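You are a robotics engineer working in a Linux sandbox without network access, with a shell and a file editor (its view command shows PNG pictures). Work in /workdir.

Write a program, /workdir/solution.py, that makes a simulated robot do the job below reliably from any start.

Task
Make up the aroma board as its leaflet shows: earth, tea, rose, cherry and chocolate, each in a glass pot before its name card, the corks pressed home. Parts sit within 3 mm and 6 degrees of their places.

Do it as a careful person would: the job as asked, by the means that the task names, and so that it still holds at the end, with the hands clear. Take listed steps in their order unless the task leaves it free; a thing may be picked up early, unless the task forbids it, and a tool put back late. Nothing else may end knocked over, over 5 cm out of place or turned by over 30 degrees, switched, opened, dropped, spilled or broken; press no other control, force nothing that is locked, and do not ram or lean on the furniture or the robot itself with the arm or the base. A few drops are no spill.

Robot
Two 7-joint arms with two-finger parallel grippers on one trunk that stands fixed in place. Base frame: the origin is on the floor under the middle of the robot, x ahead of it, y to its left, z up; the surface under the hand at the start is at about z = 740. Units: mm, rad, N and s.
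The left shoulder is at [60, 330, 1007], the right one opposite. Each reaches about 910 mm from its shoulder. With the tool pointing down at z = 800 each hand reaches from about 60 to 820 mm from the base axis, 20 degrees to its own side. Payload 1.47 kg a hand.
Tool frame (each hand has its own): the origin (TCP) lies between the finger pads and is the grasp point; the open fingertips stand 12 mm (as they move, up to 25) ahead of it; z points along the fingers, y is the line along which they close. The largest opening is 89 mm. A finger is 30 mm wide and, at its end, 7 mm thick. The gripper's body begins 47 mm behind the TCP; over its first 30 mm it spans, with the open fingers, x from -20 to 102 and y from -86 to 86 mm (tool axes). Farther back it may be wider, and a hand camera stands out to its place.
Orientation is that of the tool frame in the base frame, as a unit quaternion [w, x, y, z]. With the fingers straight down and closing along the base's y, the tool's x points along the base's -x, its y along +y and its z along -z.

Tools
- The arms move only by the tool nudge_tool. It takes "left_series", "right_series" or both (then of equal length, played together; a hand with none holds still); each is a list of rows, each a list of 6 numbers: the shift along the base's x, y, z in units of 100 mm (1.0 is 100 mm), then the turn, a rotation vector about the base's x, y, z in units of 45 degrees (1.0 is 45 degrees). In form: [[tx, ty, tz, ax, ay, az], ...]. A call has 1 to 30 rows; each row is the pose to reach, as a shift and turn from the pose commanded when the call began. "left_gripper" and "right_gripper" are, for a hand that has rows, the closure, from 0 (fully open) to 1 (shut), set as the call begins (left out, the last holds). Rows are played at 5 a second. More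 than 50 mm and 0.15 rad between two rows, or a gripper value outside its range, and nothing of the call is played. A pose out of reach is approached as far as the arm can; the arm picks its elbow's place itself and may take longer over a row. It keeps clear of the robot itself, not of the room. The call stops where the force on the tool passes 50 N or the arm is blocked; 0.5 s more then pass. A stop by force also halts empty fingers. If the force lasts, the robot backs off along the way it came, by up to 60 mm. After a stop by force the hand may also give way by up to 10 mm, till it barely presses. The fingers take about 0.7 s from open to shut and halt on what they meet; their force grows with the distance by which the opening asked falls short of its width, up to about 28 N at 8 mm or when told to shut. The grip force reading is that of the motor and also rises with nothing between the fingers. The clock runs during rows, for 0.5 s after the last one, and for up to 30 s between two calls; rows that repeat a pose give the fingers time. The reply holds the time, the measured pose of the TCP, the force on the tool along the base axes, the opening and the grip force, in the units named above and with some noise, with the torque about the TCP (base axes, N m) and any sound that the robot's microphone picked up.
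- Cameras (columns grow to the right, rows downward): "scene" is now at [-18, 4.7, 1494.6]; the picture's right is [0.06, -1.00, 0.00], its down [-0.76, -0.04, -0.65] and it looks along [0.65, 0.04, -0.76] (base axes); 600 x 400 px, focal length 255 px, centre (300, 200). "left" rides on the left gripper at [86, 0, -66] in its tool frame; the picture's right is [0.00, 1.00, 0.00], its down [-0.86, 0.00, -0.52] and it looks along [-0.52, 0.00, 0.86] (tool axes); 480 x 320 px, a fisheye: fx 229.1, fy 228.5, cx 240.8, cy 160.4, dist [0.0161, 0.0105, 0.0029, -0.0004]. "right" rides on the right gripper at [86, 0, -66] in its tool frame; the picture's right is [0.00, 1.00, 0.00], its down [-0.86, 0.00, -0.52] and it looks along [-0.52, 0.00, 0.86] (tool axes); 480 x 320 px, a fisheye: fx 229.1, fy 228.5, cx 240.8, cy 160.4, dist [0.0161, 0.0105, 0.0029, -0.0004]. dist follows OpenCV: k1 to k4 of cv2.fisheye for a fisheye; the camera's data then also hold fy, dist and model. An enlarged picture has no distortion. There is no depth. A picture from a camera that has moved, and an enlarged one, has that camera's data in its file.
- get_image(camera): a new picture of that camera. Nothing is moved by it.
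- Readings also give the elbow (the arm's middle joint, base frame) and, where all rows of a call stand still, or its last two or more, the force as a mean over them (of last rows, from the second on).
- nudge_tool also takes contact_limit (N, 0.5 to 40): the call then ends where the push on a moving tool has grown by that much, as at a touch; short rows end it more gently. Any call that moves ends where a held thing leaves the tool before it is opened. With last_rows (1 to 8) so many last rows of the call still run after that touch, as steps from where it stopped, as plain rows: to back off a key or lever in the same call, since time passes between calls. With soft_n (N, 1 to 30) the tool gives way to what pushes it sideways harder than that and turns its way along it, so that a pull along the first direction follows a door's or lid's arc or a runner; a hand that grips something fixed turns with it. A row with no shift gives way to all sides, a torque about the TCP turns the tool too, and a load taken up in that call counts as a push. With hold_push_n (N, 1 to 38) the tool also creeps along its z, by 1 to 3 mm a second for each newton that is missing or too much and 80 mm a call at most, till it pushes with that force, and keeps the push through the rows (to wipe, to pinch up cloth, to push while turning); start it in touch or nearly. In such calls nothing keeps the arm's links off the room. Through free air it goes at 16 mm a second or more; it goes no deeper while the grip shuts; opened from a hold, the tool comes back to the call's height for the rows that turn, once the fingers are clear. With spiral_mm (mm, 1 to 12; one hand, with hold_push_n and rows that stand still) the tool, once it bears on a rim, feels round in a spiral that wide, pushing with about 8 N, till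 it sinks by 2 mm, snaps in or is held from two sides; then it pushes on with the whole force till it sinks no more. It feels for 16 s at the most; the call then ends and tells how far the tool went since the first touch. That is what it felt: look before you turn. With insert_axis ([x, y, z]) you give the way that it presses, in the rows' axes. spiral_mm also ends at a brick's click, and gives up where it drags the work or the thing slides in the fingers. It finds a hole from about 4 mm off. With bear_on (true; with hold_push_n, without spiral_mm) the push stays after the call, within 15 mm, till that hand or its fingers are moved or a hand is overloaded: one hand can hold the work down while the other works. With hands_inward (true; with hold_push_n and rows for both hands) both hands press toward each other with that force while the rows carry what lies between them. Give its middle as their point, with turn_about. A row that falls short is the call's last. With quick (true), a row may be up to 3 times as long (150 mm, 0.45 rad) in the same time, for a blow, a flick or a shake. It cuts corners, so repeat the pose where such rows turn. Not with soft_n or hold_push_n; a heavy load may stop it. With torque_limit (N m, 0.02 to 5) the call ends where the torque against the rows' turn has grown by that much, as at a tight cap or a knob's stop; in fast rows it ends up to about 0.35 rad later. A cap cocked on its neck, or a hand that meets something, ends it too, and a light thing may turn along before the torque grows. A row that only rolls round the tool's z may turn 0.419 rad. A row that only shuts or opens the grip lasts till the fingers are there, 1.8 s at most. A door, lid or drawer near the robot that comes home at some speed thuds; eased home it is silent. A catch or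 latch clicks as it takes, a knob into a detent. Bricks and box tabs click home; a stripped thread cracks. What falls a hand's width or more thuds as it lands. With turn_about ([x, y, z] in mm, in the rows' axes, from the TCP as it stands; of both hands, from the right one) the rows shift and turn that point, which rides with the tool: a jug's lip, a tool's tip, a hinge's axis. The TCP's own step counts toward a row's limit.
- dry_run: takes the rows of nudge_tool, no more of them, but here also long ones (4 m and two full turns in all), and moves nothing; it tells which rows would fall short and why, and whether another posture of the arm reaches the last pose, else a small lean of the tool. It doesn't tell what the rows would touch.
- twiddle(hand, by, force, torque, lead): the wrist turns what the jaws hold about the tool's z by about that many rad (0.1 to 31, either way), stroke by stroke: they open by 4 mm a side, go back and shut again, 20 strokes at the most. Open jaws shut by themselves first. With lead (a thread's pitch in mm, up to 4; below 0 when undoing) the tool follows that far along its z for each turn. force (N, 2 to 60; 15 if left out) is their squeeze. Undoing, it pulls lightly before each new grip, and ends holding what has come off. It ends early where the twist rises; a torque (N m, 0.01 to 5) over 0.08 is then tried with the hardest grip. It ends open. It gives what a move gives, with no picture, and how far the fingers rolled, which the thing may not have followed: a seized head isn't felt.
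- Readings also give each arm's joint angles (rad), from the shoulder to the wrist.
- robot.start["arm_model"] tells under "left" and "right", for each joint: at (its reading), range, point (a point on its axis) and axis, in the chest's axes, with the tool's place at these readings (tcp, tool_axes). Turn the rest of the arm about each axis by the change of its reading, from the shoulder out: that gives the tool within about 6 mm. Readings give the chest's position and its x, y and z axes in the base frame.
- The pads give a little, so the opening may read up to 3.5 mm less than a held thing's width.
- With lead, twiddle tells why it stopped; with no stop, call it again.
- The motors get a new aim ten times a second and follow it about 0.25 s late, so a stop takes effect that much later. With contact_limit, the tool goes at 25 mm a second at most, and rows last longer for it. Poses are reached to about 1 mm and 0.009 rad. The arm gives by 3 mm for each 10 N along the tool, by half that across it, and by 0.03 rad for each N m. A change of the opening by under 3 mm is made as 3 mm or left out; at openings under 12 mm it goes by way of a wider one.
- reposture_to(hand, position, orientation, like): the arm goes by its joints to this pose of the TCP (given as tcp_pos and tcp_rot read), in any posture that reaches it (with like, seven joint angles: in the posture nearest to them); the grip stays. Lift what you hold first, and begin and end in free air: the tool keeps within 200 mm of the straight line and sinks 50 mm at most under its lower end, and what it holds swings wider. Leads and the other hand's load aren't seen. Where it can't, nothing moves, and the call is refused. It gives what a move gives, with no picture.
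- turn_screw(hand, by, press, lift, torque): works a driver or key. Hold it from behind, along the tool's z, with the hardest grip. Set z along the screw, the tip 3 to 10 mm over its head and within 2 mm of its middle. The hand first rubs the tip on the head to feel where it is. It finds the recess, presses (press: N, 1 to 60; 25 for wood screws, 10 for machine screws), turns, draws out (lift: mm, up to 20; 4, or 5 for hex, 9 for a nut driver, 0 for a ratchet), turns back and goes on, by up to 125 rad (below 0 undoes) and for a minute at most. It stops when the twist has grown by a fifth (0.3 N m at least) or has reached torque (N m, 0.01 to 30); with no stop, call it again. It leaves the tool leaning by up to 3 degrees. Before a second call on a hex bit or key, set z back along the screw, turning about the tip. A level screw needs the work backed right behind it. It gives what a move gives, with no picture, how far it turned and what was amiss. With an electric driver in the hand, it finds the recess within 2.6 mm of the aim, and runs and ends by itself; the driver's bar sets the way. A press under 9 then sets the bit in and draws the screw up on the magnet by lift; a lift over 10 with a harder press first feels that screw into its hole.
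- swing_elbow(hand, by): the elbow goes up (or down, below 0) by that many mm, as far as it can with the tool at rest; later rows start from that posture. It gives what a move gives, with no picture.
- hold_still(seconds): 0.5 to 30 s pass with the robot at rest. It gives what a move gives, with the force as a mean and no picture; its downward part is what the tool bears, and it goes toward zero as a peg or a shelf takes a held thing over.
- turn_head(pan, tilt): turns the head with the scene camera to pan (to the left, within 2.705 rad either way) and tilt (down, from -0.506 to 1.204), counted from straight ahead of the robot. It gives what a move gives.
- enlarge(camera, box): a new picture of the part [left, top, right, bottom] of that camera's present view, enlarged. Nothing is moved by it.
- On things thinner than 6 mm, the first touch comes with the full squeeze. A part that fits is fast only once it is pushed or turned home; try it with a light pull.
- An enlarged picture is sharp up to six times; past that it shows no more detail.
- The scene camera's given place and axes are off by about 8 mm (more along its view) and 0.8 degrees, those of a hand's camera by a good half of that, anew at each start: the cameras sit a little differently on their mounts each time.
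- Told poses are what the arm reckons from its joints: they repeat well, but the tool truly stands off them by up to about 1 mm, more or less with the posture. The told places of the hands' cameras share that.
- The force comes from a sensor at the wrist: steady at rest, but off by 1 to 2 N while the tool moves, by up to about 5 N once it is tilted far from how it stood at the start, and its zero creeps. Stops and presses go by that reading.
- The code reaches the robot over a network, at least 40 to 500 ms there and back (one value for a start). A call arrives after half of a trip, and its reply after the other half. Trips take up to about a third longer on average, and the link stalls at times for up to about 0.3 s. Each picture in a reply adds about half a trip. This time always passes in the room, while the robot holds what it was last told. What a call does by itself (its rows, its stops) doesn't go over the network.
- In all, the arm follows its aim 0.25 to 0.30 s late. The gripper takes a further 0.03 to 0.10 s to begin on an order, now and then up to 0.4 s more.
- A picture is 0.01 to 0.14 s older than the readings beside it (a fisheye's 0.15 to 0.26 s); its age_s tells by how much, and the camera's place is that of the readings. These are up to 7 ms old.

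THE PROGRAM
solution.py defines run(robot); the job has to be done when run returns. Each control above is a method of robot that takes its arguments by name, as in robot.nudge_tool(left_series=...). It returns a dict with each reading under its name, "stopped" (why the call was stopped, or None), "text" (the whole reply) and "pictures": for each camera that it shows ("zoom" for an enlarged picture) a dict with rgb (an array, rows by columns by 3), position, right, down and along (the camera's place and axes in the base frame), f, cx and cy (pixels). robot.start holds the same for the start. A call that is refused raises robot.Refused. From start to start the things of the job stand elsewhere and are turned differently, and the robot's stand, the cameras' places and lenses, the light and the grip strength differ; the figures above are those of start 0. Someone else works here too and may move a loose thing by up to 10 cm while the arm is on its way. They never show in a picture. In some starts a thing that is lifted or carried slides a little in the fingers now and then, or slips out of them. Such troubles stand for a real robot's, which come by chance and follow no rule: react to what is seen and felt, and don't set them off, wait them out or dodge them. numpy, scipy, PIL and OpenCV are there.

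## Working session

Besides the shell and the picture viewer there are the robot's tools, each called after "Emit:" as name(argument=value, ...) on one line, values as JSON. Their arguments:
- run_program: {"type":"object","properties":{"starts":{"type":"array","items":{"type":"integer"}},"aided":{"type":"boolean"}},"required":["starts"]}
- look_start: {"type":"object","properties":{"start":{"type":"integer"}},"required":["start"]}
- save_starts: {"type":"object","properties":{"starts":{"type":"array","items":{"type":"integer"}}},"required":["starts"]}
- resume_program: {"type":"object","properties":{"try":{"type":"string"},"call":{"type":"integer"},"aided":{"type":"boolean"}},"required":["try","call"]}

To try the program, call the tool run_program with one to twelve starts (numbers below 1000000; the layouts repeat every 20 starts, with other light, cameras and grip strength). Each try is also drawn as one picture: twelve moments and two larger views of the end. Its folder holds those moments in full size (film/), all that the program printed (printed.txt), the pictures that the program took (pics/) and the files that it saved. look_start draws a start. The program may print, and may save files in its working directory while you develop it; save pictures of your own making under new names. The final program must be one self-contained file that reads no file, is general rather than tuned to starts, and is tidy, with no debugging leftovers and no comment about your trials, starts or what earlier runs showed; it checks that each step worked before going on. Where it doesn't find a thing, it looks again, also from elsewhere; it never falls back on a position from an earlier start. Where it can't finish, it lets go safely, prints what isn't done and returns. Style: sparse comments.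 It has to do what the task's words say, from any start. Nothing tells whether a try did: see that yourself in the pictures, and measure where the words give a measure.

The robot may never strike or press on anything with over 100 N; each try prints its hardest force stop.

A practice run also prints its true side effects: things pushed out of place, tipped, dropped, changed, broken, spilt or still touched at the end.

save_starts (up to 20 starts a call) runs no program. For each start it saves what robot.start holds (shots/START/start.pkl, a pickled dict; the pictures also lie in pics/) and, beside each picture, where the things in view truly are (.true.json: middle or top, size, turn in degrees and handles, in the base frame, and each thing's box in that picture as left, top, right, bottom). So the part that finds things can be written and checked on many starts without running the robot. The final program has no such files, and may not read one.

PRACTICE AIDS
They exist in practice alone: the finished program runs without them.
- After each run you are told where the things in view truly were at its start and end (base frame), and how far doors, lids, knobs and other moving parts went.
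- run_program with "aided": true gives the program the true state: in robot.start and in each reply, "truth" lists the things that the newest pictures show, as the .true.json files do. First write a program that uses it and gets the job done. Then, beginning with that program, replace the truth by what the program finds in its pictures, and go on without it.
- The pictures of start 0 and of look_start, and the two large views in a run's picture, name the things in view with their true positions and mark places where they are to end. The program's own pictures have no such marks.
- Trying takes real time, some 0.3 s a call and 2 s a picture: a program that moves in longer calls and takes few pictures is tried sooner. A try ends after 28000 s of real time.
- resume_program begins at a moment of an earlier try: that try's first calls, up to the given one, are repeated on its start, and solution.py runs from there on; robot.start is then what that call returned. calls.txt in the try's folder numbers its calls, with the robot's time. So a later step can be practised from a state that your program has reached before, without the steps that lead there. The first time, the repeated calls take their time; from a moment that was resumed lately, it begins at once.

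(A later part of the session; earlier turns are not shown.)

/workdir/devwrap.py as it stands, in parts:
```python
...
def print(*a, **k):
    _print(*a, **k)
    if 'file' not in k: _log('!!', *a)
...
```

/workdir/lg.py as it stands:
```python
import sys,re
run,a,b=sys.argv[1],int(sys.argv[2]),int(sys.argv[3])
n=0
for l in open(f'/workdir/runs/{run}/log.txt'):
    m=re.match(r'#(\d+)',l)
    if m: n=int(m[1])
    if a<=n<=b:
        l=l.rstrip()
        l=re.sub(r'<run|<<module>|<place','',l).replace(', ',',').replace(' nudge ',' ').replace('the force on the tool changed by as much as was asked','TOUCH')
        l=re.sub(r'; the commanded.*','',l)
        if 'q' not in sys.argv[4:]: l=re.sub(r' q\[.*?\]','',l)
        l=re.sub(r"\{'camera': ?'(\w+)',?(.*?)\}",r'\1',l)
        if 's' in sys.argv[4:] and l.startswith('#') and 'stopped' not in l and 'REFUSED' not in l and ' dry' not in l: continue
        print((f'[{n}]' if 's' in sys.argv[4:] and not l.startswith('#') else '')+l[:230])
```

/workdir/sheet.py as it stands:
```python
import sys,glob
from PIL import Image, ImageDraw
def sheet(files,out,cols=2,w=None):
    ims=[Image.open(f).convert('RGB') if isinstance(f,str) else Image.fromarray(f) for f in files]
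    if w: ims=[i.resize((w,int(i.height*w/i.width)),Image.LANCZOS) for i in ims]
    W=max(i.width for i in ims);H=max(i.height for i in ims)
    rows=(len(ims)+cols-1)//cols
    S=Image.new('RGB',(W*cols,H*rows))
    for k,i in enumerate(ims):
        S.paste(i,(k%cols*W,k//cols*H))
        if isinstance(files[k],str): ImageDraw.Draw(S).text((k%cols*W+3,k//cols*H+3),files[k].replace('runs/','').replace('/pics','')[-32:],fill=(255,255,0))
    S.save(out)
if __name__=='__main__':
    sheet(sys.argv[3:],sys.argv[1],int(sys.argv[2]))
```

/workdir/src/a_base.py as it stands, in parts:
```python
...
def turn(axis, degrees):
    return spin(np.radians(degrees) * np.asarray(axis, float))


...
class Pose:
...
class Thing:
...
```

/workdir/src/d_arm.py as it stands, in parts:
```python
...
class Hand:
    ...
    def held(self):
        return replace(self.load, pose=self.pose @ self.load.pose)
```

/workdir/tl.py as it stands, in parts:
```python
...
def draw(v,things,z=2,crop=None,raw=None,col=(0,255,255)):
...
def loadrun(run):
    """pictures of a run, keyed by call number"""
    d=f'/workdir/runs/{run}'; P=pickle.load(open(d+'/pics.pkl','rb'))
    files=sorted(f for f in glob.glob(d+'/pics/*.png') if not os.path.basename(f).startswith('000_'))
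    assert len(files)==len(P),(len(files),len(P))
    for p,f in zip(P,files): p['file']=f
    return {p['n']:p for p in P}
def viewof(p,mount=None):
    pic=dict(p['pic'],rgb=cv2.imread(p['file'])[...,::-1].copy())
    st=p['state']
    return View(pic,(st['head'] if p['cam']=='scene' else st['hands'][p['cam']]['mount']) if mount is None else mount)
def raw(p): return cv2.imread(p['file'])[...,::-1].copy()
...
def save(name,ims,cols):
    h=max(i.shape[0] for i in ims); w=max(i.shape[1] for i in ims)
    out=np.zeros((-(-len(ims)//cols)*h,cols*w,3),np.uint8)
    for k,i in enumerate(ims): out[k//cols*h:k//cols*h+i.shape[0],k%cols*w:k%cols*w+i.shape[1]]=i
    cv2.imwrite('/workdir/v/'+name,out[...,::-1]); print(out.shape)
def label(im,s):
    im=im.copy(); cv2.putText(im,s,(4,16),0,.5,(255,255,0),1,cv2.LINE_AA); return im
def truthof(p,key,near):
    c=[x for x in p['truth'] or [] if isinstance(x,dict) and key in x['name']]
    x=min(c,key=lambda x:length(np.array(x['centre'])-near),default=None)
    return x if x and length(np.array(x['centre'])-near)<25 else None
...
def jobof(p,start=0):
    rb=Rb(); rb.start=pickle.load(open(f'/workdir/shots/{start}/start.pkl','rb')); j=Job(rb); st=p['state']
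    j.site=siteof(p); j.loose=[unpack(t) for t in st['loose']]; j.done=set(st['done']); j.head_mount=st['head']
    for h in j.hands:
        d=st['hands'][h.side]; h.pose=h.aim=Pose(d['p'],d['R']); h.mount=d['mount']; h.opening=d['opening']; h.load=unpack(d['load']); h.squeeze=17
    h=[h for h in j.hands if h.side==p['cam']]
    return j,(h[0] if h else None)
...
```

```bash
cd /workdir && python lg.py 012_start11 35 130 | cut -c1-210
```

```text
#36 t60.1 r move<travel<calibrate [567.4,-35.6,868.7] e[-0.4,-0.1,0.0] F[0.2,-0.8,-1.0] w88.7/0.0
#37 pic right look<calibrate<prepare
#39 t63.3 r move<travel<calibrate [494.3,1.4,898.1] e[0.2,0.4,0.4] F[0.8,-0.2,-1.7] w88.7/0.0
#40 pic right look<calibrate<prepare
#41 t65.5 r rise<travel<calibrate [494.1,1.1,980.7] e[0.0,0.1,0.7] F[0.6,-0.4,-1.8] w88.7/0.0
#42 t70.5 r repos reposture<travel<calibrate<prepare [595.1,-206.3,980.1] e[0.3,-0.1,0.1] F[0.1,-0.6,-1.0] w88.7/0.0
#43 t72.3 r move<travel<calibrate [594.3,-206.0,868.6] e[-0.5,0.2,-0.1] F[0.1,-0.4,-0.9] w88.7/0.1
#44 pic right look<calibrate<prepare
  * calibrate [3.1,-0.1,2.7] [0.41,-0.14,-0.2] board@[609.1,0.0,777.2] rot[-0.0,-0.0,-0.0] s0.97 q0.00
#45 t75.2 r rise<park<prepare [594.2,-205.9,969.7] e[-0.6,0.3,-0.3] F[0.2,-0.4,-1.3] w88.7/0.0
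#46 t77.7 r repos reposture<park<prepare [519.4,-520.4,1059.7] e[-0.6,-0.4,-0.3] F[-0.2,0.6,-0.5] w88.7/0.2
#47 pic scene head_view<survey
#48 pic scene head_view<survey
#49 pic scene head_view<survey
  * keep_best
      card:chocolate@[754.2,79.1,789.9] rot[-0.1,0.1,0.6] s0.75 q0.99
      card:earth@[754.0,-0.5,789.9] rot[-0.5,0.1,-0.4] s0.82 q0.95
      card:cherry@[753.7,-80.2,789.9] rot[-0.7,0.2,-1.2] s0.84 q0.91
      card:tea@[753.4,-160.0,789.9] rot[-0.6,0.2,-3.2] s0.96 q0.87
      card:rose@[749.8,158.8,789.6] rot[0.2,-0.2,0.2] s0.98 q0.74
      pot@[453.9,255.1,771.9] rot[-28.8,3.1,176.2] s0.94 q1.05
      pot@[487.1,358.1,775.6] rot[0.4,0.1,-0.0] s1.00 q1.01
      pot@[573.3,356.4,775.6] rot[-0.6,1.1,0.0] s1.00 q0.93
      pot@[660.5,384.3,775.7] rot[-0.4,0.8,-0.0] s0.98 q0.85
      pot@[745.3,298.2,775.7] rot[-0.2,0.5,0.0] s1.00 q0.81
      aroma:cherry@[458.9,51.9,751.1] rot[-0.0,0.0,0.0] s1.00 q0.86 k0.95
      aroma:tea@[570.1,275.8,761.2] rot[-0.0,0.0,0.0] s1.00 q0.86 k1.12
      aroma:earth@[535.8,-190.4,761.2] rot[0.0,0.0,0.0] s1.00 q0.79 k1.06
      aroma:chocolate@[451.9,152.8,751.2] rot[0.0,0.0,0.0] s0.88 q0.72 k1.01
      aroma:rose@[461.7,-231.6,751.2] rot[0.0,-0.0,0.0] s0.94 q0.71 k1.02
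      cork@[483.4,-294.9,761.5] rot[0.1,0.5,-0.0] s1.00 q1.04
      cork@[596.3,-257.8,761.5] rot[0.2,0.5,0.0] s1.00 q1.03
      cork@[766.6,-287.5,761.6] rot[0.0,0.4,-0.0] s0.99 q0.93
      cork@[539.1,-383.6,761.5] rot[0.4,0.5,-0.0] s1.00 q0.91
      cork@[675.3,-393.6,755.7] rot[-32.1,0.2,177.0] s0.69 q0.68
  * choose ==== card 0 card:earth@[754.0,-0.5,789.9] rot[-0.5,0.1,-0.4] s0.82 q0.95 left cost0.8 aside=False
#51 t88.0 l move<travel<spot [644.1,28.7,873.1] e[-0.4,-0.1,0.0] F[1.0,-1.2,-0.4] w88.7/0.0
#52 pic left look<spot<fetch
  * spot card:earth@[758.5,0.3,789.9] rot[-0.0,0.1,-6.2] s0.75 q0.83 TRUE d[2.5,0.3,-0.1] tilt0 yaw-90.0
#53 t91.0 l rise<travel<fetch [644.5,29.1,980.1] e[-0.0,0.3,0.1] F[0.9,-1.1,-0.1] w88.7/0.1
#54 t93.4 l repos reposture<travel<fetch [758.5,0.1,979.7] e[-0.3,-0.3,-0.3] F[0.7,-0.9,0.1] w88.7/0.0
#55 t95.0 l move<travel<fetch [758.8,0.3,885.6] e[-0.0,-0.1,0.0] F[0.5,-0.7,-0.6] w76.0/0.0
#56 pic left look<confirm<fetch
  * confirm card:earth@[758.5,0.7,789.7] rot[-0.0,0.0,-6.3] s0.75 q0.83 TRUE d[2.5,0.7,-0.3] tilt0 yaw-90.0
#57 t96.8 l move<fetch [758.6,0.8,865.1] e[-0.2,0.1,-0.3] F[0.5,-0.5,-0.2] w64.1/0.1
#58 t99.8 l feel<fetch [759.2,1.0,827.0] e[0.4,0.3,-0.4] F[0.2,-0.6,-0.2] w64.1/0.0
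#59 t101.6 l set_opening<grip<fetch [759.1,1.0,827.2] e[0.3,0.3,-0.2] F[0.2,-0.7,-0.1] w49.9/17.6
#60 t103.5 l move<fetch [759.2,0.9,847.6] e[0.4,0.2,0.2] F[0.3,-0.9,-0.4] w49.9/18.1
  * fetch cost1.5 width50.0 head-6 load card:earth@[-24.5,0.0,28.4] rot[169.1,0.0,61.6] s0.75 q0.83
#62 t105.4 l move<travel<deliver [758.7,0.5,871.6] e[-0.1,-0.2,-0.1] F[0.5,-0.6,-0.4] w49.9/18.1
#63 t106.8 l move<travel<deliver [710.8,1.2,872.3] e[-0.1,0.5,0.6] F[0.1,-0.9,-0.3] w49.9/17.8
#64 t109.3 l move<travel<deliver [664.2,144.0,872.5] e[-0.5,0.0,-0.2] F[0.8,-0.4,-0.3] w49.9/18.0
#65 pic left look<deliver
  * check_load card:earth@[-24.4,0.7,28.5] rot[-169.0,1.1,-61.0] s0.69 q0.83 TRUE d[1.9,-0.8,-0.0] tilt0 yaw-84.0
  * find_seat [665.8,144.7,801.3] board@[610.9,0.6,777.3] rot[-0.0,-0.0,0.0] s0.83 q0.00
#66 t111.2 l move<hover<insert<deliver [666.4,145.3,872.8] e[-0.0,-0.1,0.1] F[-0.1,-0.6,-0.7] w49.9/18.1
#67 pic left look<hover<insert<deliver
  * check_load card:earth@[-24.8,1.3,27.8] rot[-168.9,1.8,-60.5] s0.83 q0.83 TRUE d[2.1,-1.1,0.6] tilt1 yaw-84.0
#68 t113.4 l move<settle<insert<deliver [667.3,146.4,859.0] e[-0.0,0.3,0.5] F[0.3,-0.6,-0.1] w49.9/17.6
#69 t115.0 l feel<insert<deliver [667.4,146.4,855.4] e[0.1,0.3,21.9] F[0.2,-0.8,0.1] w49.9/17.1 stopped in row 4 (left hand): TOUCH
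#70 t116.2 l rise<insert<deliver [667.3,146.6,858.2] e[-0.0,0.5,-0.3] F[0.3,-0.8,-0.3] w49.9/17.5
#71 t117.7 l move<settle<insert<deliver [667.4,147.7,858.2] e[0.1,0.6,-0.3] F[0.0,-0.8,-0.1] w49.9/18.3
#72 t119.2 l feel<insert<deliver [667.3,146.8,855.2] e[-0.0,-0.3,21.7] F[-0.3,-0.7,0.8] w49.9/17.9 stopped in row 3 (left hand): TOUCH
#73 t120.5 l rise<insert<deliver [667.4,146.9,858.1] e[0.1,-0.2,-0.4] F[0.3,-0.7,-0.3] w49.9/17.9
#74 t121.8 l move<settle<insert<deliver [667.7,145.3,858.3] e[0.4,0.2,-0.2] F[0.3,-0.8,-0.4] w49.9/18.1
#75 t123.3 l feel<insert<deliver [667.5,144.8,855.0] e[0.2,-0.3,21.5] F[0.1,-0.6,0.7] w49.9/17.4 stopped in row 3 (left hand): TOUCH
#76 t124.6 l rise<insert<deliver [667.4,145.8,858.5] e[0.1,0.7,-0.0] F[0.3,-0.7,-0.5] w49.9/18.3
#77 t125.8 l move<settle<insert<deliver [668.4,146.4,858.4] e[0.1,0.3,-0.1] F[0.5,-0.8,-0.4] w49.9/17.5
#78 t127.3 l feel<insert<deliver [668.4,145.8,855.0] e[0.1,-0.3,21.5] F[0.5,-0.6,0.3] w49.9/17.5 stopped in row 3 (left hand): TOUCH
#79 t128.6 l rise<insert<deliver [668.3,146.6,858.3] e[-0.0,0.5,-0.2] F[0.0,-0.4,-0.4] w49.9/17.7
#80 t129.9 l move<settle<insert<deliver [666.3,146.6,858.2] e[-0.0,0.5,-0.3] F[0.0,-0.7,-0.2] w49.9/18.6
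#81 t131.4 l feel<insert<deliver [666.8,147.0,854.8] e[0.5,0.9,21.3] F[1.0,-1.0,0.0] w49.9/17.5 stopped in row 4 (left hand): TOUCH
#82 t132.7 l rise<insert<deliver [666.0,146.0,858.3] e[-0.3,-0.1,-0.2] F[0.2,-0.4,-0.2] w49.9/17.4
#83 t134.0 l move<settle<insert<deliver [668.1,147.2,858.3] e[-0.2,0.1,-0.2] F[0.2,-0.9,-0.5] w49.9/18.0
#84 t135.5 l feel<insert<deliver [668.2,147.0,854.9] e[-0.1,-0.1,21.4] F[0.5,-0.5,0.2] w49.9/17.6 stopped in row 4 (left hand): TOUCH
#85 t136.8 l rise<insert<deliver [668.2,147.3,857.7] e[-0.1,0.2,-0.8] F[0.5,-0.7,-0.6] w49.9/17.7
#86 t138.1 l move<settle<insert<deliver [666.3,144.9,858.9] e[-0.0,-0.2,0.4] F[0.3,-0.5,-0.5] w49.9/17.1
#87 t139.5 l feel<insert<deliver [666.8,145.6,854.9] e[0.5,0.5,21.4] F[0.6,-0.8,-0.2] w49.9/17.7 stopped in row 3 (left hand): TOUCH
#88 t140.8 l rise<insert<deliver [666.1,145.4,858.1] e[-0.2,0.3,-0.4] F[0.4,-0.6,-0.3] w49.9/17.4
#89 t142.1 l move<settle<insert<deliver [668.2,145.7,858.3] e[-0.1,0.6,-0.2] F[0.3,-0.2,-0.4] w49.9/17.3
#90 t143.5 l feel<insert<deliver [668.2,145.6,854.7] e[-0.1,0.5,21.2] F[0.4,-0.4,0.5] w49.9/17.7 stopped in row 3 (left hand): TOUCH
#91 t144.8 l rise<insert<deliver [668.0,145.4,859.0] e[-0.3,0.3,0.5] F[0.3,-0.6,-0.7] w49.9/17.1
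#92 t146.1 l move<settle<insert<deliver [665.8,147.4,858.5] e[-0.5,0.3,-0.0] F[0.2,-0.6,-0.6] w49.9/17.5
#93 t147.5 l feel<insert<deliver [666.4,148.2,854.7] e[0.1,1.1,21.2] F[0.2,-0.6,-0.1] w49.9/17.1 stopped in row 3 (left hand): TOUCH
#94 t148.8 l rise<insert<deliver [666.1,147.1,858.0] e[-0.2,0.0,-0.5] F[0.7,-1.1,-0.4] w49.9/17.8
#95 t150.1 l rise<hover<insert<deliver [666.2,147.4,862.2] e[-0.1,0.3,-0.3] F[0.1,-0.8,-0.7] w49.9/17.3
#96 t151.4 l move<hover<insert<deliver [667.5,146.1,862.2] e[0.2,0.0,-0.3] F[0.4,-0.8,-0.9] w49.9/17.7
#97 pic left look<hover<insert<deliver
  * check_load card:earth@[-21.2,1.3,30.3] rot[-165.7,2.1,-68.4] s0.53 q0.83 TRUE d[8.5,-1.4,-0.7] tilt8 yaw-85.0
#98 t153.4 l move<hover<insert<deliver [662.0,146.9,853.8] e[2.5,0.6,-8.7] F[-0.2,-0.8,0.0] w49.9/14.6 stopped in row 3 (left hand): TOUCH
!! earth card: stopped in row 3 (left hand): TOUCH
#99 t154.7 l rise<recover [663.2,149.0,878.4] e[1.3,2.8,-8.9] F[0.5,-0.3,-0.5] w49.9/15.2
#101 t156.3 l move<travel<deliver [657.7,146.7,869.9] e[-1.8,0.4,-1.9] F[-1.2,-0.2,-2.2] w49.9/14.8
#102 pic left look<deliver
  * check_load card:earth@[-20.1,1.3,34.1] rot[-165.6,2.1,-68.5] s0.47 q0.83 TRUE d[10.3,-1.0,-5.5] tilt3 yaw-85.0
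  * find_seat [665.0,144.5,800.3] board@[610.1,0.5,776.3] rot[-0.0,-0.0,0.0] s0.87 q0.00
#103 t158.1 l move<hover<insert<deliver [655.5,145.6,872.6] e[0.3,-0.6,0.8] F[0.2,-0.8,-0.5] w49.9/15.0
#104 pic left look<hover<insert<deliver
  * check_load card:earth@[-13.0,1.3,39.7] rot[-165.4,2.4,-68.7] s0.55 q0.83 TRUE d[21.2,-1.4,-2.7] tilt3 yaw-85.0
#105 t160.2 l move<hover<insert<deliver [645.8,145.7,872.3] e[-0.4,-0.8,0.5] F[0.2,-0.9,-0.5] w49.9/15.7
#106 pic left look<hover<insert<deliver
  * check_load card:earth@[-9.3,1.3,43.3] rot[-165.1,3.5,-68.7] s0.60 q0.83 TRUE d[25.7,-2.7,-2.0] tilt4 yaw-86.0
#107 t162.0 l move<hover<insert<deliver [641.4,145.9,873.0] e[0.5,-1.1,1.2] F[0.3,-1.1,0.0] w49.9/14.3
#108 pic left look<hover<insert<deliver
  * check_load card:earth@[-8.6,1.3,44.1] rot[-164.9,4.2,-68.7] s0.60 q0.83 TRUE d[27.6,-2.7,-1.1] tilt3 yaw-86.0
#109 t164.2 l move<settle<insert<deliver [640.4,146.2,858.6] e[0.5,-1.0,1.1] F[0.7,-0.8,-0.1] w49.9/14.9
#110 t165.5 l move<settle<insert<deliver [639.2,147.3,859.0] e[-0.3,-0.6,1.5] F[0.9,-0.9,-0.4] w49.9/14.9
#111 t167.0 l feel<insert<deliver [639.1,146.0,853.5] e[-0.4,-1.9,21.0] F[0.5,-0.7,-0.1] w49.9/15.3 stopped in row 3 (left hand): TOUCH
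#112 t168.3 l rise<insert<deliver [639.2,147.1,857.4] e[-0.3,-0.8,-0.1] F[0.7,-0.6,-0.7] w49.9/15.2
#113 t169.5 l move<settle<insert<deliver [639.2,147.0,857.4] e[-0.7,-1.2,-0.1] F[0.6,-0.8,-0.7] w49.9/15.3
#114 t170.8 l move<settle<insert<deliver [640.2,148.1,857.4] e[-0.1,-0.9,-0.1] F[0.1,-0.8,-0.3] w49.9/15.0
#115 t172.3 l feel<insert<deliver [639.9,148.2,853.4] e[-0.4,-0.8,20.9] F[0.1,-0.6,-0.1] w49.9/14.9 stopped in row 3 (left hand): TOUCH
#116 t173.6 l rise<insert<deliver [639.8,148.2,857.4] e[-0.5,-0.8,-0.1] F[0.1,-0.4,0.1] w49.9/15.1
#117 t174.8 l move<settle<insert<deliver [639.3,145.0,857.5] e[-0.6,-1.2,0.0] F[-0.4,-0.6,-0.3] w49.9/14.9
#118 t176.1 l move<settle<insert<deliver [640.4,146.2,857.7] e[0.1,-0.8,0.2] F[0.3,-0.6,-0.3] w49.9/15.3
#119 t177.6 l feel<insert<deliver [640.6,146.2,853.3] e[0.3,-0.8,20.8] F[0.2,-0.8,0.1] w49.9/14.6 stopped in row 4 (left hand): TOUCH
#120 t178.9 l rise<insert<deliver [640.6,145.6,857.6] e[0.3,-1.4,0.1] F[0.1,-0.5,-0.4] w49.9/14.8
#121 t180.2 l move<settle<insert<deliver [640.6,145.8,857.6] e[-0.3,-1.4,0.1] F[-0.1,-0.5,-0.5] w49.9/14.9
#122 t181.4 l move<settle<insert<deliver [640.5,147.2,857.8] e[-0.6,-1.0,0.3] F[0.1,-0.6,-0.4] w49.9/14.9
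#123 t182.9 l feel<insert<deliver [640.9,147.4,853.3] e[-0.2,-0.8,20.8] F[0.1,-0.7,0.1] w49.9/15.3 stopped in row 3 (left hand): TOUCH
#124 t184.2 l rise<insert<deliver [640.9,147.7,857.2] e[-0.2,-0.5,-0.3] F[0.2,-0.5,-0.6] w49.9/14.7
#125 t185.5 l move<settle<insert<deliver [638.8,146.2,857.2] e[-0.1,-1.0,-0.3] F[0.2,-0.8,-0.5] w49.9/14.6
#126 t186.7 l move<settle<insert<deliver [639.0,147.3,857.1] e[0.1,-0.6,-0.4] F[0.3,-1.3,-0.5] w49.9/14.9
#127 t188.2 l feel<insert<deliver [638.9,147.1,853.1] e[-0.0,-0.8,20.6] F[0.3,-0.9,0.2] w49.9/14.9 stopped in row 3 (left hand): TOUCH
#128 t189.5 l rise<insert<deliver [638.9,147.1,857.8] e[-0.0,-0.8,0.3] F[0.2,-0.4,-0.6] w49.9/14.8
#129 t190.7 l move<settle<insert<deliver [641.0,146.9,857.5] e[0.1,-1.3,0.0] F[0.4,-0.5,-0.3] w49.9/14.7
#130 t192.0 l move<settle<insert<deliver [640.8,148.1,857.6] e[0.0,-1.0,0.1] F[0.1,-0.8,-0.2] w49.9/14.2
```

```bash
cd /workdir && for s in 0 1 2 3 4 5 6 7 8 9 10 11; do echo "== $s"; awk '/==== pot/{exit} {print}' runs/012_start$s/log.txt | grep -E '\* (confirm|check_load|calibrate)|feel<insert|!!' | sed -E 's/.*feel<insert.*/F/; s/  \* confirm card:([a-z]+).*(rot\[[^]]*\]) (s[0-9.]+).*TRUE (d\[[^]]*\]).*/\n\1 \2 \3 \4/; s/  \* check_load.* (s[0-9.]+) q.*TRUE (d\[[^]]*\]) tilt([0-9]+) yaw(.*)/|\1 \2 t\3/; s/  \* calibrate (.*) board.*/cal \1/' | tr -d ' ' | tr '\n' ' ' | sed -E 's/ (earth|tea|rose|cherry|chocolate)rot/\n\1 rot/g' | cut -c1-220; echo; done
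```

```text
== 0
cal[-0.1,-5.3,-0.4][-0.24,-0.19,0.0] cal[1.2,4.0,-5.1][-0.29,0.04,-0.33] 
earth rot[-0.0,0.0,-0.0]s0.87d[1.2,-0.2,0.0] |s0.89d[1.3,-0.1,0.2]t0 |s1.00d[1.7,-0.6,0.5]t0 F 
tea rot[-0.0,4.0,0.2]s0.98d[-3.1,0.1,-0.2] |s0.81d[-0.4,0.1,-0.1]t4 |s1.00d[-0.3,-0.0,0.2]t1 F 
rose rot[-0.0,0.2,-0.1]s1.00d[1.4,-0.1,0.4] |s1.00d[2.1,-0.0,0.1]t0 |s1.00d[1.3,-1.0,0.9]t0 F 
cherry rot[-0.0,0.2,0.1]s1.00d[-0.3,-0.1,0.4] !!cherrycard:stoppedinrow5(righthand):theheldthingleftthetool !!cherrycard:nocardwithinreach !!cherrycard:nocardwithinreach !!cherrycard:nocardwithinreach !!Notdone:cherrycar

== 1
cal[5.4,1.0,0.6][-0.06,-0.24,0.04] cal[-4.2,-1.7,6.2][-0.25,-0.11,0.28] !!earthcard:thecardhasmoved 
earth rot[0.4,1.3,0.1]s0.84d[-2.3,0.8,-5.8] |s0.93d[0.3,0.1,0.1]t1 |s0.98d[-0.5,-0.7,-0.2]t1 F 
tea rot[0.0,-0.0,0.3]s0.95d[0.6,0.1,-0.3] |s1.00d[1.1,-0.2,1.0]t0 |s1.00d[1.5,-0.4,0.5]t0 F 
rose rot[-0.0,0.1,0.3]s1.00d[-0.5,-0.1,0.6] |s0.97d[-0.3,-0.2,0.2]t0 |s0.98d[0.1,-0.3,0.0]t1 F 
cherry rot[0.0,-0.1,0.3]s0.91d[0.7,0.2,-0.6] |s0.96d[0.3,0.5,0.1]t0 |s0.98d[0.7,-0.2,0.9]t1 F 
chocolate rot[-0.0,0.2,0.9]s1.00d[-0.8,-0.1,0.5] |s0.86d[0.1,-0.4,0.5]t0 |s0.91d[-0.5,-0.6,0.2]t0 F 

== 2
cal[2.7,-0.9,-5.9][-0.59,-0.04,-0.44] cal[1.6,1.8,4.5][-0.47,0.37,-0.52] 
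earth rot[0.0,0.1,-1.1]s0.75d[1.2,-0.6,-1.8] |s0.91d[2.5,-0.8,2.3]t0 |s0.89d[1.9,-0.5,1.5]t1 F 
tea rot[0.0,0.2,0.0]s0.98d[1.0,2.0,-0.8] |s0.95d[0.9,1.6,-1.7]t1 |s1.00d[1.9,2.4,-0.6]t1 F 
rose rot[-0.0,0.2,0.5]s1.00d[1.3,-0.4,-0.7] |s0.92d[3.4,-0.5,3.4]t1 |s0.93d[3.0,-0.8,2.7]t2 F F F F F F F F F |s0.93d[3.5,-0.5,2.8]t1 F F F F F F F F F !!rosecard:thecarddoesn'tgoin !!rosecard:thecardcan'tbeputinasitishe

== 3
cal[1.8,-1.7,4.0][-0.46,-0.21,0.13] cal[-2.5,-2.6,-1.4][-0.47,0.47,0.09] 
earth rot[-0.0,0.1,-0.2]s1.00d[0.7,0.0,-0.4] |s0.89d[0.8,-0.4,-0.1]t0 |s0.97d[0.5,0.2,-0.2]t0 F F F 
tea rot[0.0,-0.1,-0.2]s1.00d[0.8,0.0,-0.8] |s0.79d[-0.2,0.1,-0.5]t0 |s0.83d[1.8,0.1,-0.1]t1 F 
rose rot[-0.0,0.2,0.1]s1.00d[0.8,1.0,0.1] |s0.98d[2.4,0.6,3.1]t0 |s0.96d[2.0,0.6,2.3]t1 F F F F F F F F F F F 
cherry rot[0.0,-0.1,0.0]s0.95d[1.2,0.2,-0.3] |s0.97d[0.4,0.0,-0.9]t0 |s0.91d[1.2,-0.4,-0.5]t0 F 
chocolate rot[-0.0,0.2,0.1]s1.00d[0.7,-0.6,0.2] |s0.88d[0.9,0.6,-0.2]t0 |s0.86d[1.2,0.7,-0.1]t0 F F 

== 4
cal[-2.7,1.5,5.6][-0.22,0.29,0.02] cal[1.8,1.0,6.5][-0.24,-0.13,-0.63] 
earth rot[-0.0,0.0,0.1]s0.82d[1.4,1.6,-0.0] |s0.95d[1.5,0.2,0.3]t0 |s1.00d[1.1,1.4,-0.0]t1 F 
tea rot[0.0,0.1,0.1]s0.95d[-0.1,1.5,-0.5] |s0.96d[-0.7,1.4,-0.6]t1 |s0.96d[0.6,1.5,0.2]t0 F 
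rose rot[-0.0,0.2,-0.0]s1.00d[1.5,1.9,0.5] |s0.95d[2.7,1.0,0.5]t0 |s1.00d[1.4,1.6,0.4]t0 F 
cherry rot[0.0,0.0,0.4]s1.00d[-0.5,1.5,-0.5] |s0.89d[0.1,1.4,-0.2]t0 |s1.00d[0.2,1.3,0.4]t1 F 
chocolate rot[0.4,4.4,0.1]s0.95d[-1.6,1.4,-0.2] |s1.00d[1.8,1.0,0.5]t4 |s0.95d[2.1,1.3,0.3]t1 F 

== 5
cal[4.0,0.0,8.3][-0.15,-0.43,-0.06] cal[-0.6,-4.6,5.1][-0.42,0.26,-0.05] 
earth rot[0.0,0.1,0.1]s0.91d[0.3,-0.9,-0.7] |s0.97d[1.1,-0.9,2.4]t1 |s0.97d[1.0,-0.9,1.7]t1 F 
tea rot[0.0,0.1,-0.0]s0.93d[0.3,1.7,-0.0] |s0.90d[-0.3,1.3,-1.1]t0 |s0.95d[0.9,0.8,-0.3]t1 F 
rose rot[-0.0,0.3,0.1]s1.00d[0.8,-0.9,-0.1] |s0.95d[2.1,-0.3,2.7]t1 |s0.93d[1.6,-0.6,2.3]t1 F 
cherry rot[0.0,0.3,0.2]s0.96d[0.2,1.5,0.3] |s1.00d[0.4,1.8,0.5]t0 |s0.92d[0.8,0.8,0.3]t1 F 
chocolate rot[0.0,0.4,0.1]s0.89d[0.6,-0.6,0.2] |s0.96d[1.9,-1.1,2.8]t1 |s0.93d[1.5,-0.3,2.6]t2 F F 

== 6
cal[0.5,-0.2,3.4][-0.4,-0.34,-0.04] cal[1.8,-2.5,-4.8][-0.32,-0.18,-0.17] 
earth rot[-0.0,-0.0,0.1]s0.93d[-0.1,-0.7,-0.5] |s0.82d[-0.0,-0.6,-0.5]t0 |s0.88d[-0.0,-1.4,0.2]t1 F 
tea rot[0.1,0.2,0.2]s1.00d[1.7,1.5,0.1] |s0.86d[1.1,1.4,0.1]t0 |s0.98d[2.4,1.0,0.4]t2 F 
rose rot[-0.0,0.5,-0.1]s0.76d[0.6,-0.6,5.0] |s0.93d[1.1,-0.1,4.9]t0 |s0.89d[0.8,-0.3,4.7]t1 F F F F F F F F F F F F |s0.93d[-0.2,-0.7,1.0]t1 |s0.85d[-0.4,-0.7,-0.1]t0 F F F F F F F F !!rosecard:thecarddoesn'tgoin |s0.82d

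== 7
cal[-1.4,-4.2,-3.6][0.12,0.24,0.3] cal[-6.7,-1.4,4.9][-0.59,-0.36,-0.07] 
earth rot[-0.0,-0.0,-0.0]s1.00d[-1.3,-1.7,-0.4] |s0.90d[-1.1,-1.4,-0.9]t0 |s0.97d[-0.8,-1.7,-0.5]t1 F 
tea rot[-0.1,0.1,-0.6]s0.98d[-1.1,-1.5,-0.6] |s0.88d[-1.8,-1.8,0.1]t0 |s0.91d[-0.7,-1.8,0.4]t0 F 
rose rot[-0.0,0.0,-0.4]s0.71d[0.9,-1.8,-0.1] |s0.93d[0.6,-1.5,5.3]t0 |s0.98d[1.1,-1.0,5.3]t1 F F F F F F F F F |s0.95d[-0.0,-1.2,2.6]t4 |s1.00d[-0.9,-0.4,3.0]t1 F F F 
cherry rot[-0.0,0.1,-0.0]s1.00d[-1.7,-1.7,-0.4] |s0.88d[-2.1,-1.7,-0.5]t0 |s1.00d[-1.6,-1.8,-0.6]t0 F 
chocolate rot[0.0,0.2,-0.2]s1.00d[-1.3,-1.4,-0.6] |s0.95d[-2.2,-1.7,-1.3]t0 |s0.93d[-1.9,-1.7,-0.7]t0 F 

== 8
cal[1.6,4.1,3.0][-0.56,0.22,-0.15] cal[-4.0,-0.7,-0.0][-0.15,0.39,-0.18] 
earth rot[0.0,0.0,-0.2]s0.88d[-1.3,-1.0,-0.2] |s0.91d[-0.3,-0.9,1.9]t0 |s0.92d[-0.6,-1.3,2.3]t0 F 
tea rot[-0.1,0.2,-0.9]s0.98d[-1.4,-1.3,0.5] |s0.86d[-1.5,-1.5,-0.0]t0 |s0.88d[-1.1,-1.7,0.4]t1 F 
rose rot[0.0,-0.2,-0.6]s0.73d[-0.3,-2.0,1.5] |s0.92d[-0.3,-0.6,4.9]t0 |s0.98d[-0.4,-1.1,2.6]t1 |s0.97d[-0.4,-0.9,2.1]t1 F 
cherry rot[0.0,0.1,-0.3]s1.00d[-1.3,-1.2,1.2] |s1.00d[-1.6,-0.6,0.9]t0 |s1.00d[-1.1,-0.7,0.9]t0 F 
chocolate rot[0.1,0.2,-0.2]s1.00d[-1.1,-1.1,0.9] |s0.97d[-0.4,-1.4,0.6]t0 |s0.93d[-1.4,-1.0,0.6]t1 F 

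== 9
cal[0.4,0.8,1.5][-0.27,0.35,-0.09] cal[-3.6,-0.4,-10.1][-0.16,-0.01,-0.04] 
earth rot[-0.0,0.1,0.0]s1.00d[0.1,0.2,0.6] |s0.74d[-0.3,-0.9,0.7]t0 |s0.93d[0.9,0.4,1.0]t1 F 
tea rot[-0.0,0.1,-0.2]s0.82d[0.2,0.6,0.6] |s0.97d[0.7,0.0,0.7]t0 |s0.98d[1.3,0.3,1.1]t1 F 
rose rot[-0.0,-0.0,0.2]s1.00d[0.8,0.3,0.5] |s0.79d[0.0,-1.0,-1.7]t0 |s0.97d[0.0,0.1,1.5]t1 |s0.97d[0.2,0.4,1.5]t0 F 
cherry rot[-0.0,0.1,-0.0]s1.00d[0.1,0.3,0.4] |s1.00d[0.3,-0.1,0.6]t0 |s1.00d[0.6,-0.1,1.0]t1 F 
chocolate rot[-0.0,0.1,0.1]s1.00d[0.4,1.1,0.3] |s0.96d[1.2,-0.1,4.4]t0 |s0.96d[0.9,-0.2,4.4]t1 F F F F F F F F F F F F F |s0.93d[0.4,0.5,3.4]t4 F F F F F F F F F !!chocolatecard:thecarddoesn'tgoin |s0.93d[1.2,1.0,-0.3]t2

== 10
cal[-0.5,3.5,-8.9][-0.27,-0.49,-0.39] cal[-0.8,-2.5,-4.1][-0.49,-0.02,0.45] 
earth rot[0.1,-0.0,-0.6]s0.76d[11.3,-11.0,-0.6] !!earthcard:thelefthandcan'ttakethecardthere 
earth rot[0.2,1.8,0.4]s0.75d[0.3,0.7,4.3] |s0.88d[0.9,-0.1,1.2]t2 |s0.94d[0.9,0.3,0.8]t0 F 
tea rot[-0.0,-0.0,-0.4]s0.93d[-0.4,-0.6,-0.9] |s0.93d[-0.1,0.1,0.1]t0 |s0.97d[-0.0,-0.5,0.3]t0 F 
rose rot[-0.0,0.0,-4.8]s0.84d[4.9,0.7,-0.0] |s0.48d[14.0,0.6,-2.9]t0 |s0.51d[12.5,0.1,0.4]t12 F F F F F F F F F |s0.41d[11.9,0.2,-0.2]t11 F F F F F F F F !!rosecard:thecarddoesn'tgoin |s0.38d[12.4,0.3,-0.6]t11 |s0.95d[1.
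cherry rot[-0.0,-0.1,-0.0]s1.00d[-0.3,-0.2,-1.3] |s0.98d[-0.9,-0.8,-0.1]t0 |s0.98d[-0.3,-1.1,0.5]t0 F 
chocolate rot[-0.0,0.1,0.1]s0.91d[0.8,0.4,-0.5] |s0.95d[1.4,0.5,-3.3]t0 |s0.93d[1.1,-0.0,-1.5]t1 F 

== 11
cal[0.6,1.9,-3.9][-0.1,0.03,0.37] cal[3.1,-0.1,2.7][0.41,-0.14,-0.2] 
earth rot[-0.0,0.0,-6.3]s0.75d[2.5,0.7,-0.3] |s0.69d[1.9,-0.8,-0.0]t0 |s0.83d[2.1,-1.1,0.6]t1 F F F F F F F F F |s0.53d[8.5,-1.4,-0.7]t8 !!earthcard:stoppedinrow3(lefthand):theforceonthetoolchangedbyasmuchaswasasked |s0.
```

```bash
cd /workdir && cat tl.py; cat u8.py | head -60
```

```text
import pickle,json,glob,os,sys,time
for _f in sorted(glob.glob('/workdir/src/*.py')): exec(compile(open(_f).read(),_f,'exec'),globals())
from sheet import sheet
np.set_printoptions(precision=2,suppress=True,linewidth=200)
def draw(v,things,z=2,crop=None,raw=None,col=(0,255,255)):
    im=cv2.resize(np.clip(v.rgb if raw is None else raw,0,255).astype(np.uint8),None,fx=z,fy=z,interpolation=cv2.INTER_CUBIC)
    for t in things:
        P=outline(t,v.eye)[0]
        for p in v.project(P): cv2.circle(im,tuple(int(k) for k in np.clip(((p+.5)*z-.5)*8,-9e4,9e4)),7,col,-1,cv2.LINE_AA,3)
        if crop is None: cv2.putText(im,f'{t.kind[:2]} {t.name[:4]} {t.support:.2f}',tuple(int(k) for k in np.clip(v.project(P).min(0)*z,-999,9999)),0,.4,(255,255,255),1,cv2.LINE_AA)
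    if crop is not None:
        u=v.project(outline(things[0],v.eye)[0])*z; c=(u.min(0)+u.max(0))/2; r=(u.max(0)-u.min(0)).max()*crop/2
        im=cv2.resize(cv2.getRectSubPix(im,(int(2*r),int(2*r)),(float(c[0]),float(c[1]))),(440,440),interpolation=cv2.INTER_AREA)
    return im
def loadlog(s,run='010'): return pickle.load(open(f'/workdir/runs/{run}_start{s}/log.pkl','rb'))
STARTS=(1,2,3,4,5,7,8,9,16,17)

def loadrun(run):
    """pictures of a run, keyed by call number"""
    d=f'/workdir/runs/{run}'; P=pickle.load(open(d+'/pics.pkl','rb'))
    files=sorted(f for f in glob.glob(d+'/pics/*.png') if not os.path.basename(f).startswith('000_'))
    assert len(files)==len(P),(len(files),len(P))
    for p,f in zip(P,files): p['file']=f
    return {p['n']:p for p in P}
def viewof(p,mount=None):
    pic=dict(p['pic'],rgb=cv2.imread(p['file'])[...,::-1].copy())
    st=p['state']
    return View(pic,(st['head'] if p['cam']=='scene' else st['hands'][p['cam']]['mount']) if mount is None else mount)
def raw(p): return cv2.imread(p['file'])[...,::-1].copy()
def unpack(d): return d and Thing(d['kind'],Pose(d['p'],d['R']),d['name'],d['scale'],quality=d['quality'])
def toolof(p): h=p['state']['hands'][p['cam']]; return Pose(h['p'],h['R'])
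def heldof(p):
    l=unpack(p['state']['hands'][p['cam']]['load'])
    return l and replace(l,pose=toolof(p)@l.pose)
def siteof(p): return Site(unpack(p['state']['mat']),unpack(p['state']['board']))
def save(name,ims,cols):
    h=max(i.shape[0] for i in ims); w=max(i.shape[1] for i in ims)
    out=np.zeros((-(-len(ims)//cols)*h,cols*w,3),np.uint8)
    for k,i in enumerate(ims): out[k//cols*h:k//cols*h+i.shape[0],k%cols*w:k%cols*w+i.shape[1]]=i
    cv2.imwrite('/workdir/v/'+name,out[...,::-1]); print(out.shape)
def label(im,s):
    im=im.copy(); cv2.putText(im,s,(4,16),0,.5,(255,255,0),1,cv2.LINE_AA); return im
def truthof(p,key,near):
    c=[x for x in p['truth'] or [] if isinstance(x,dict) and key in x['name']]
    x=min(c,key=lambda x:length(np.array(x['centre'])-near),default=None)
    return x if x and length(np.array(x['centre'])-near)<25 else None
def ring(im,v,pose,r,z,k,col,off=(0,0)):
    for q in v.project(pose.out(circle(r,z,90)[0])): cv2.circle(im,tuple(int(a) for a in ((q+.5-off)*k-.5)*8),6,col,-1,cv2.LINE_AA,3)
class Rb: pass
def jobof(p,start=0):
    rb=Rb(); rb.start=pickle.load(open(f'/workdir/shots/{start}/start.pkl','rb')); j=Job(rb); st=p['state']
    j.site=siteof(p); j.loose=[unpack(t) for t in st['loose']]; j.done=set(st['done']); j.head_mount=st['head']
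    for h in j.hands:
        d=st['hands'][h.side]; h.pose=h.aim=Pose(d['p'],d['R']); h.mount=d['mount']; h.opening=d['opening']; h.load=unpack(d['load']); h.squeeze=17
    h=[h for h in j.hands if h.side==p['cam']]
    return j,(h[0] if h else None)
def handview(p,h):
    v=viewof(p)
    for side in (-1,1): v.hide(h.pose.out(finger(h.opening+2*bool(h.load),side)*[1.15,1,1]+Z))
    return v
KEY={'pot':'glass pot','cork':'cork','card':'name card'}
from tl import *
for run in ('011_start0','011_start2','011_start3','011_start1'):
    R=loadrun(run); E={}
    for n,p in R.items():
        if p['cam']=='scene' or 'calib' in p['who']: continue
        j,h=jobof(p)
        if h.load and h.load.kind!='aroma':
            t=truthof(p,KEY[h.load.kind],h.held().p)
            if not t: continue
            b=h.held(); t0=time.time(); j.check_load(h,handview(p,h)); a=h.held()
            E.setdefault(a.kind,[]).append(np.r_[a.p-t['centre'],angle(a.axis,Z)-t['tilt'],h.load.support])
            if length(a.p-t['centre'])>3: print(run,n,a.kind,b.p-t['centre'],a.p-t['centre'],round(angle(b.axis,Z)),round(angle(a.axis,Z)),t['tilt'],round(h.load.support,2))
        elif 'inspect' in p['who']:
            k=[k for k in STEPS if j.wanted(k)][0]; i=int(np.argmin([length((j.seat(k,i).p-h.pose.p)[:2]) for i in range(5)]))
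            if k=='aroma': continue
            h.look=lambda *a: handview(p,h); r=j.inspect(h,k,i); t=truthof(p,KEY[k],j.seat(k,i).p)
            if not r or (t and length(r.p-t['centre'])>2.5): print('inspect',run,n,k,i,r and (r.p-t['centre'],r.support),t and t['tilt'])
    for k,e in E.items(): print('   ',k,len(e),np.median(e,0),np.std(e,0))
R=loadrun('011_start1')
for n,m in ((56,63),(149,156),(282,289),(259,266),(473,480),(346,353)):
    j,h=jobof(R[m]); goal=h.pose; _,h0=jobof(R[n]); h.aim=h0.pose.shifted(-38*Z); t0=time.time()
    print(h.load.kind,h.aim.p,[q.p for q in route(h,goal,j.room(),h.opening)],round(time.time()-t0,2))
```

```bash
cd /workdir && cat > u9.py <<'E'
from tl import *
def truecard(t):
    R=turn(Z,t['yaw']+90)
    return Thing('card',Pose(np.array(t['centre'],float),R))
ims=[]
for run,ns in (('012_start2',(106,116,118)),('012_start11',(52,56,65))):
    R=loadrun(run)
    for n in ns:
        p=R[n]; v=viewof(p); j,h=jobof(p)
        near=h.held().p if h.load else (np.array([756,160,790.]) if '2'==run[-1] else np.array([756,0,790.]))
        t=truthof(p,'name card',near); print(t)
        c=truecard(t)
        ims.append(label(draw(v,[c],3,1.5,raw(p)),f'{run} {n}'))
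save('a.png',ims,3)
E
python u9.py
```

```text
{'name': 'rose name card', 'centre': [756.0, 160.0, 790.0], 'size': [50.0, 5.0, 80.0], 'yaw': -90.0, 'tilt': 0, 'foot_top_z': [750.0, 830.0]}
{'name': 'rose name card', 'centre': [664.0, 2.0, 836.0], 'size': [50.0, 5.0, 80.0], 'yaw': -91.0, 'tilt': 1, 'foot_top_z': [796.0, 877.0]}
{'name': 'rose name card', 'centre': [663.0, -2.0, 836.0], 'size': [50.0, 5.0, 80.0], 'yaw': -90.0, 'tilt': 2, 'foot_top_z': [795.0, 876.0]}
{'name': 'earth name card', 'centre': [756.0, 0.0, 790.0], 'size': [50.0, 5.0, 80.0], 'yaw': -90.0, 'tilt': 0, 'foot_top_z': [750.0, 830.0]}
{'name': 'earth name card', 'centre': [756.0, 0.0, 790.0], 'size': [50.0, 5.0, 80.0], 'yaw': -90.0, 'tilt': 0, 'foot_top_z': [750.0, 830.0]}
{'name': 'earth name card', 'centre': [662.0, 144.0, 835.0], 'size': [50.0, 5.0, 80.0], 'yaw': -84.0, 'tilt': 0, 'foot_top_z': [795.0, 876.0]}
(880, 1320, 3)
```

View /workdir/v/a.png

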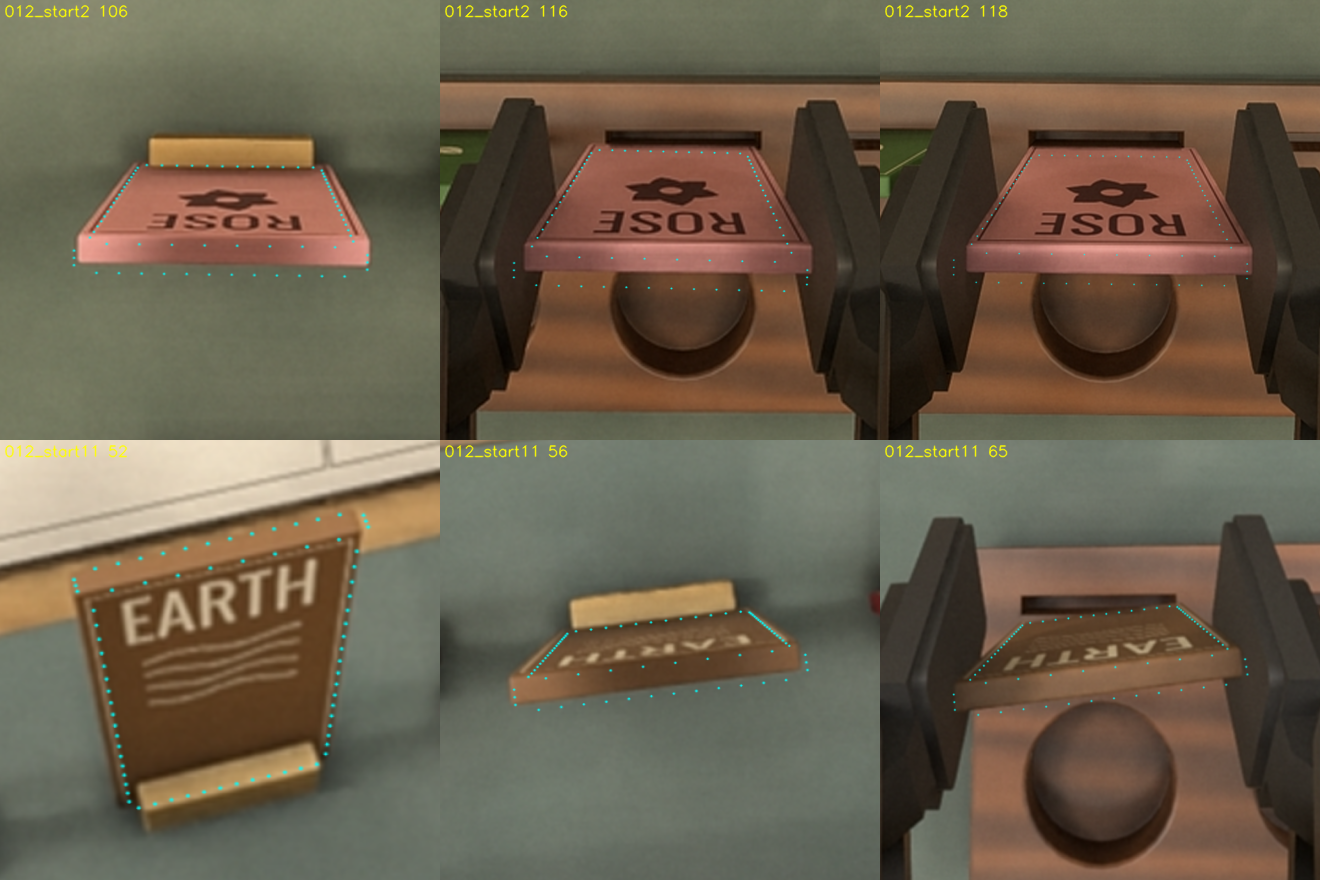

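```bash
cd /workdir && cat > tr2.py <<'E'
import pickle,sys,numpy as np
# true moves of things that are not held and not at a seat
for run in sys.argv[1:]:
    P=pickle.load(open(f'/workdir/runs/{run}/pics.pkl','rb')); last={}; print('==',run)
    for p in P:
        st=p['state']
        for t in p['truth'] or []:
            if not isinstance(t,dict): continue
            k=t['name']; c=np.array(t['centre'],float); L=last.setdefault(k,[])
            if any(h['load'] and np.linalg.norm(h['p']-c)<75 for h in st['hands'].values()): continue
            if not any(np.linalg.norm(c-o)<3 and abs(t['tilt']-ti)<5 for o,ti in L):
                L.append((c,t['tilt']))
                seat=('card' in k and abs(c[0]-665)<5 and abs(c[2]-802)<2) or ('card' not in k and abs(c[0]-611)<9 and c[2]>770 and (t['tilt']<3 or not ('pot' in k or 'cork' in k)))
                if p['n']>8 and not seat: print(' ',p['n'],p['who'][:24],k,c.tolist(),'tilt',t['tilt'],'yaw',t['yaw'])
E
python tr2.py 012_start{0,1,2,3,4,5,6,7,8,9,10,11}; for s in 0 1 3 5 7 8 9 10; do echo $s; python lg.py 012_start$s 0 999 s | grep '!!' | cut -c1-110; done
```

```text
== 012_start0
  140 head_view<survey<place<r cherry name card [706.0, -26.0, 770.0] tilt 63 yaw -90.0
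== 012_start1
  353 look<confirm<fetch dried rose bud [421.0, 114.0, 753.0] tilt 0 yaw -163.0
== 012_start2
== 012_start3
== 012_start4
== 012_start5
  251 head_view<survey<place<r small glass pot [491.0, 364.0, 776.0] tilt 0 yaw 94.0
== 012_start6
  237 look<inspect<place rose name card [672.0, 49.0, 780.0] tilt 90 yaw -90.0
== 012_start7
  251 look<confirm<fetch small glass pot [667.0, 413.0, 776.0] tilt 0 yaw -43.0
  464 head_view<survey<place<r wide cork stopper [454.0, 45.0, 752.0] tilt 0 yaw 44.0
== 012_start8
  199 look<confirm<fetch small glass pot [562.0, 351.0, 776.0] tilt 0 yaw 75.0
  203 look<spot<fetch small glass pot [565.0, 349.0, 776.0] tilt 0 yaw 75.0
== 012_start9
== 012_start10
  280 look<spot<fetch small glass pot [440.0, -81.0, 766.0] tilt 0 yaw -93.0
== 012_start11
  216 look<inspect<place earth name card [647.0, 150.0, 780.0] tilt 90 yaw -102.0
0
[136]!! cherry card: stopped in row 5 (right hand): the held thing left the tool
[188]!! cherry card: no card within reach
[236]!! cherry card: no card within reach
[284]!! cherry card: no card within reach
[286]!! Not done: cherry card,chocolate card,earth pot,tea pot,rose pot,cherry pot,chocolate pot,earth aroma,t
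1
[56]!! earth card: the card has moved
[555]!! cherry cork: stopped in row 5 (right hand): the held thing left the tool
[624]!! The aroma board is made up.
3
[646]!! cherry cork: the right hand fell short
[665]!! cherry cork: the pot for cherry is not in its place
[677]!! cherry cork: the left hand fell short
[677]!! Not done: cherry cork,chocolate cork
5
[247]!! rose pot: stopped in row 2 (left hand): the held thing left the tool
[602]!! chocolate cork: the right hand can't take the cork there
[610]!! chocolate cork: the right hand can't take the cork there
[618]!! chocolate cork: the cork isn't where it was
[626]!! chocolate cork: the right hand can't take the cork there
[628]!! Not done: chocolate cork
7
[251]!! rose pot: the pot has moved
[460]!! earth cork: stopped in row 6 (left hand): the held thing left the tool
[632]!! The aroma board is made up.
8
[199]!! tea pot: the pot has moved
[608]!! The aroma board is made up.
9
[209]!! chocolate card: the card doesn't go in
[472]!! cherry aroma: the right hand can't take the aroma there
[502]!! chocolate aroma: the aroma isn't where it was
[510]!! chocolate aroma: the aroma isn't where it was
[518]!! chocolate aroma: the aroma isn't where it was
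[721]!! The aroma board is made up.
10
[55]!! earth card: the left hand can't take the card there
[183]!! rose card: the card doesn't go in
[264]!! earth pot: stopped in row 5 (left hand): TOUCH
[268]!! earth pot: stopped in row 5 (left hand): TOUCH
[291]!! earth pot: stopped in row 5 (left hand): TOUCH
[294]!! Not done: earth pot,tea pot,rose pot,cherry pot,chocolate pot,earth aroma,tea aroma,rose aroma,cherry 
```

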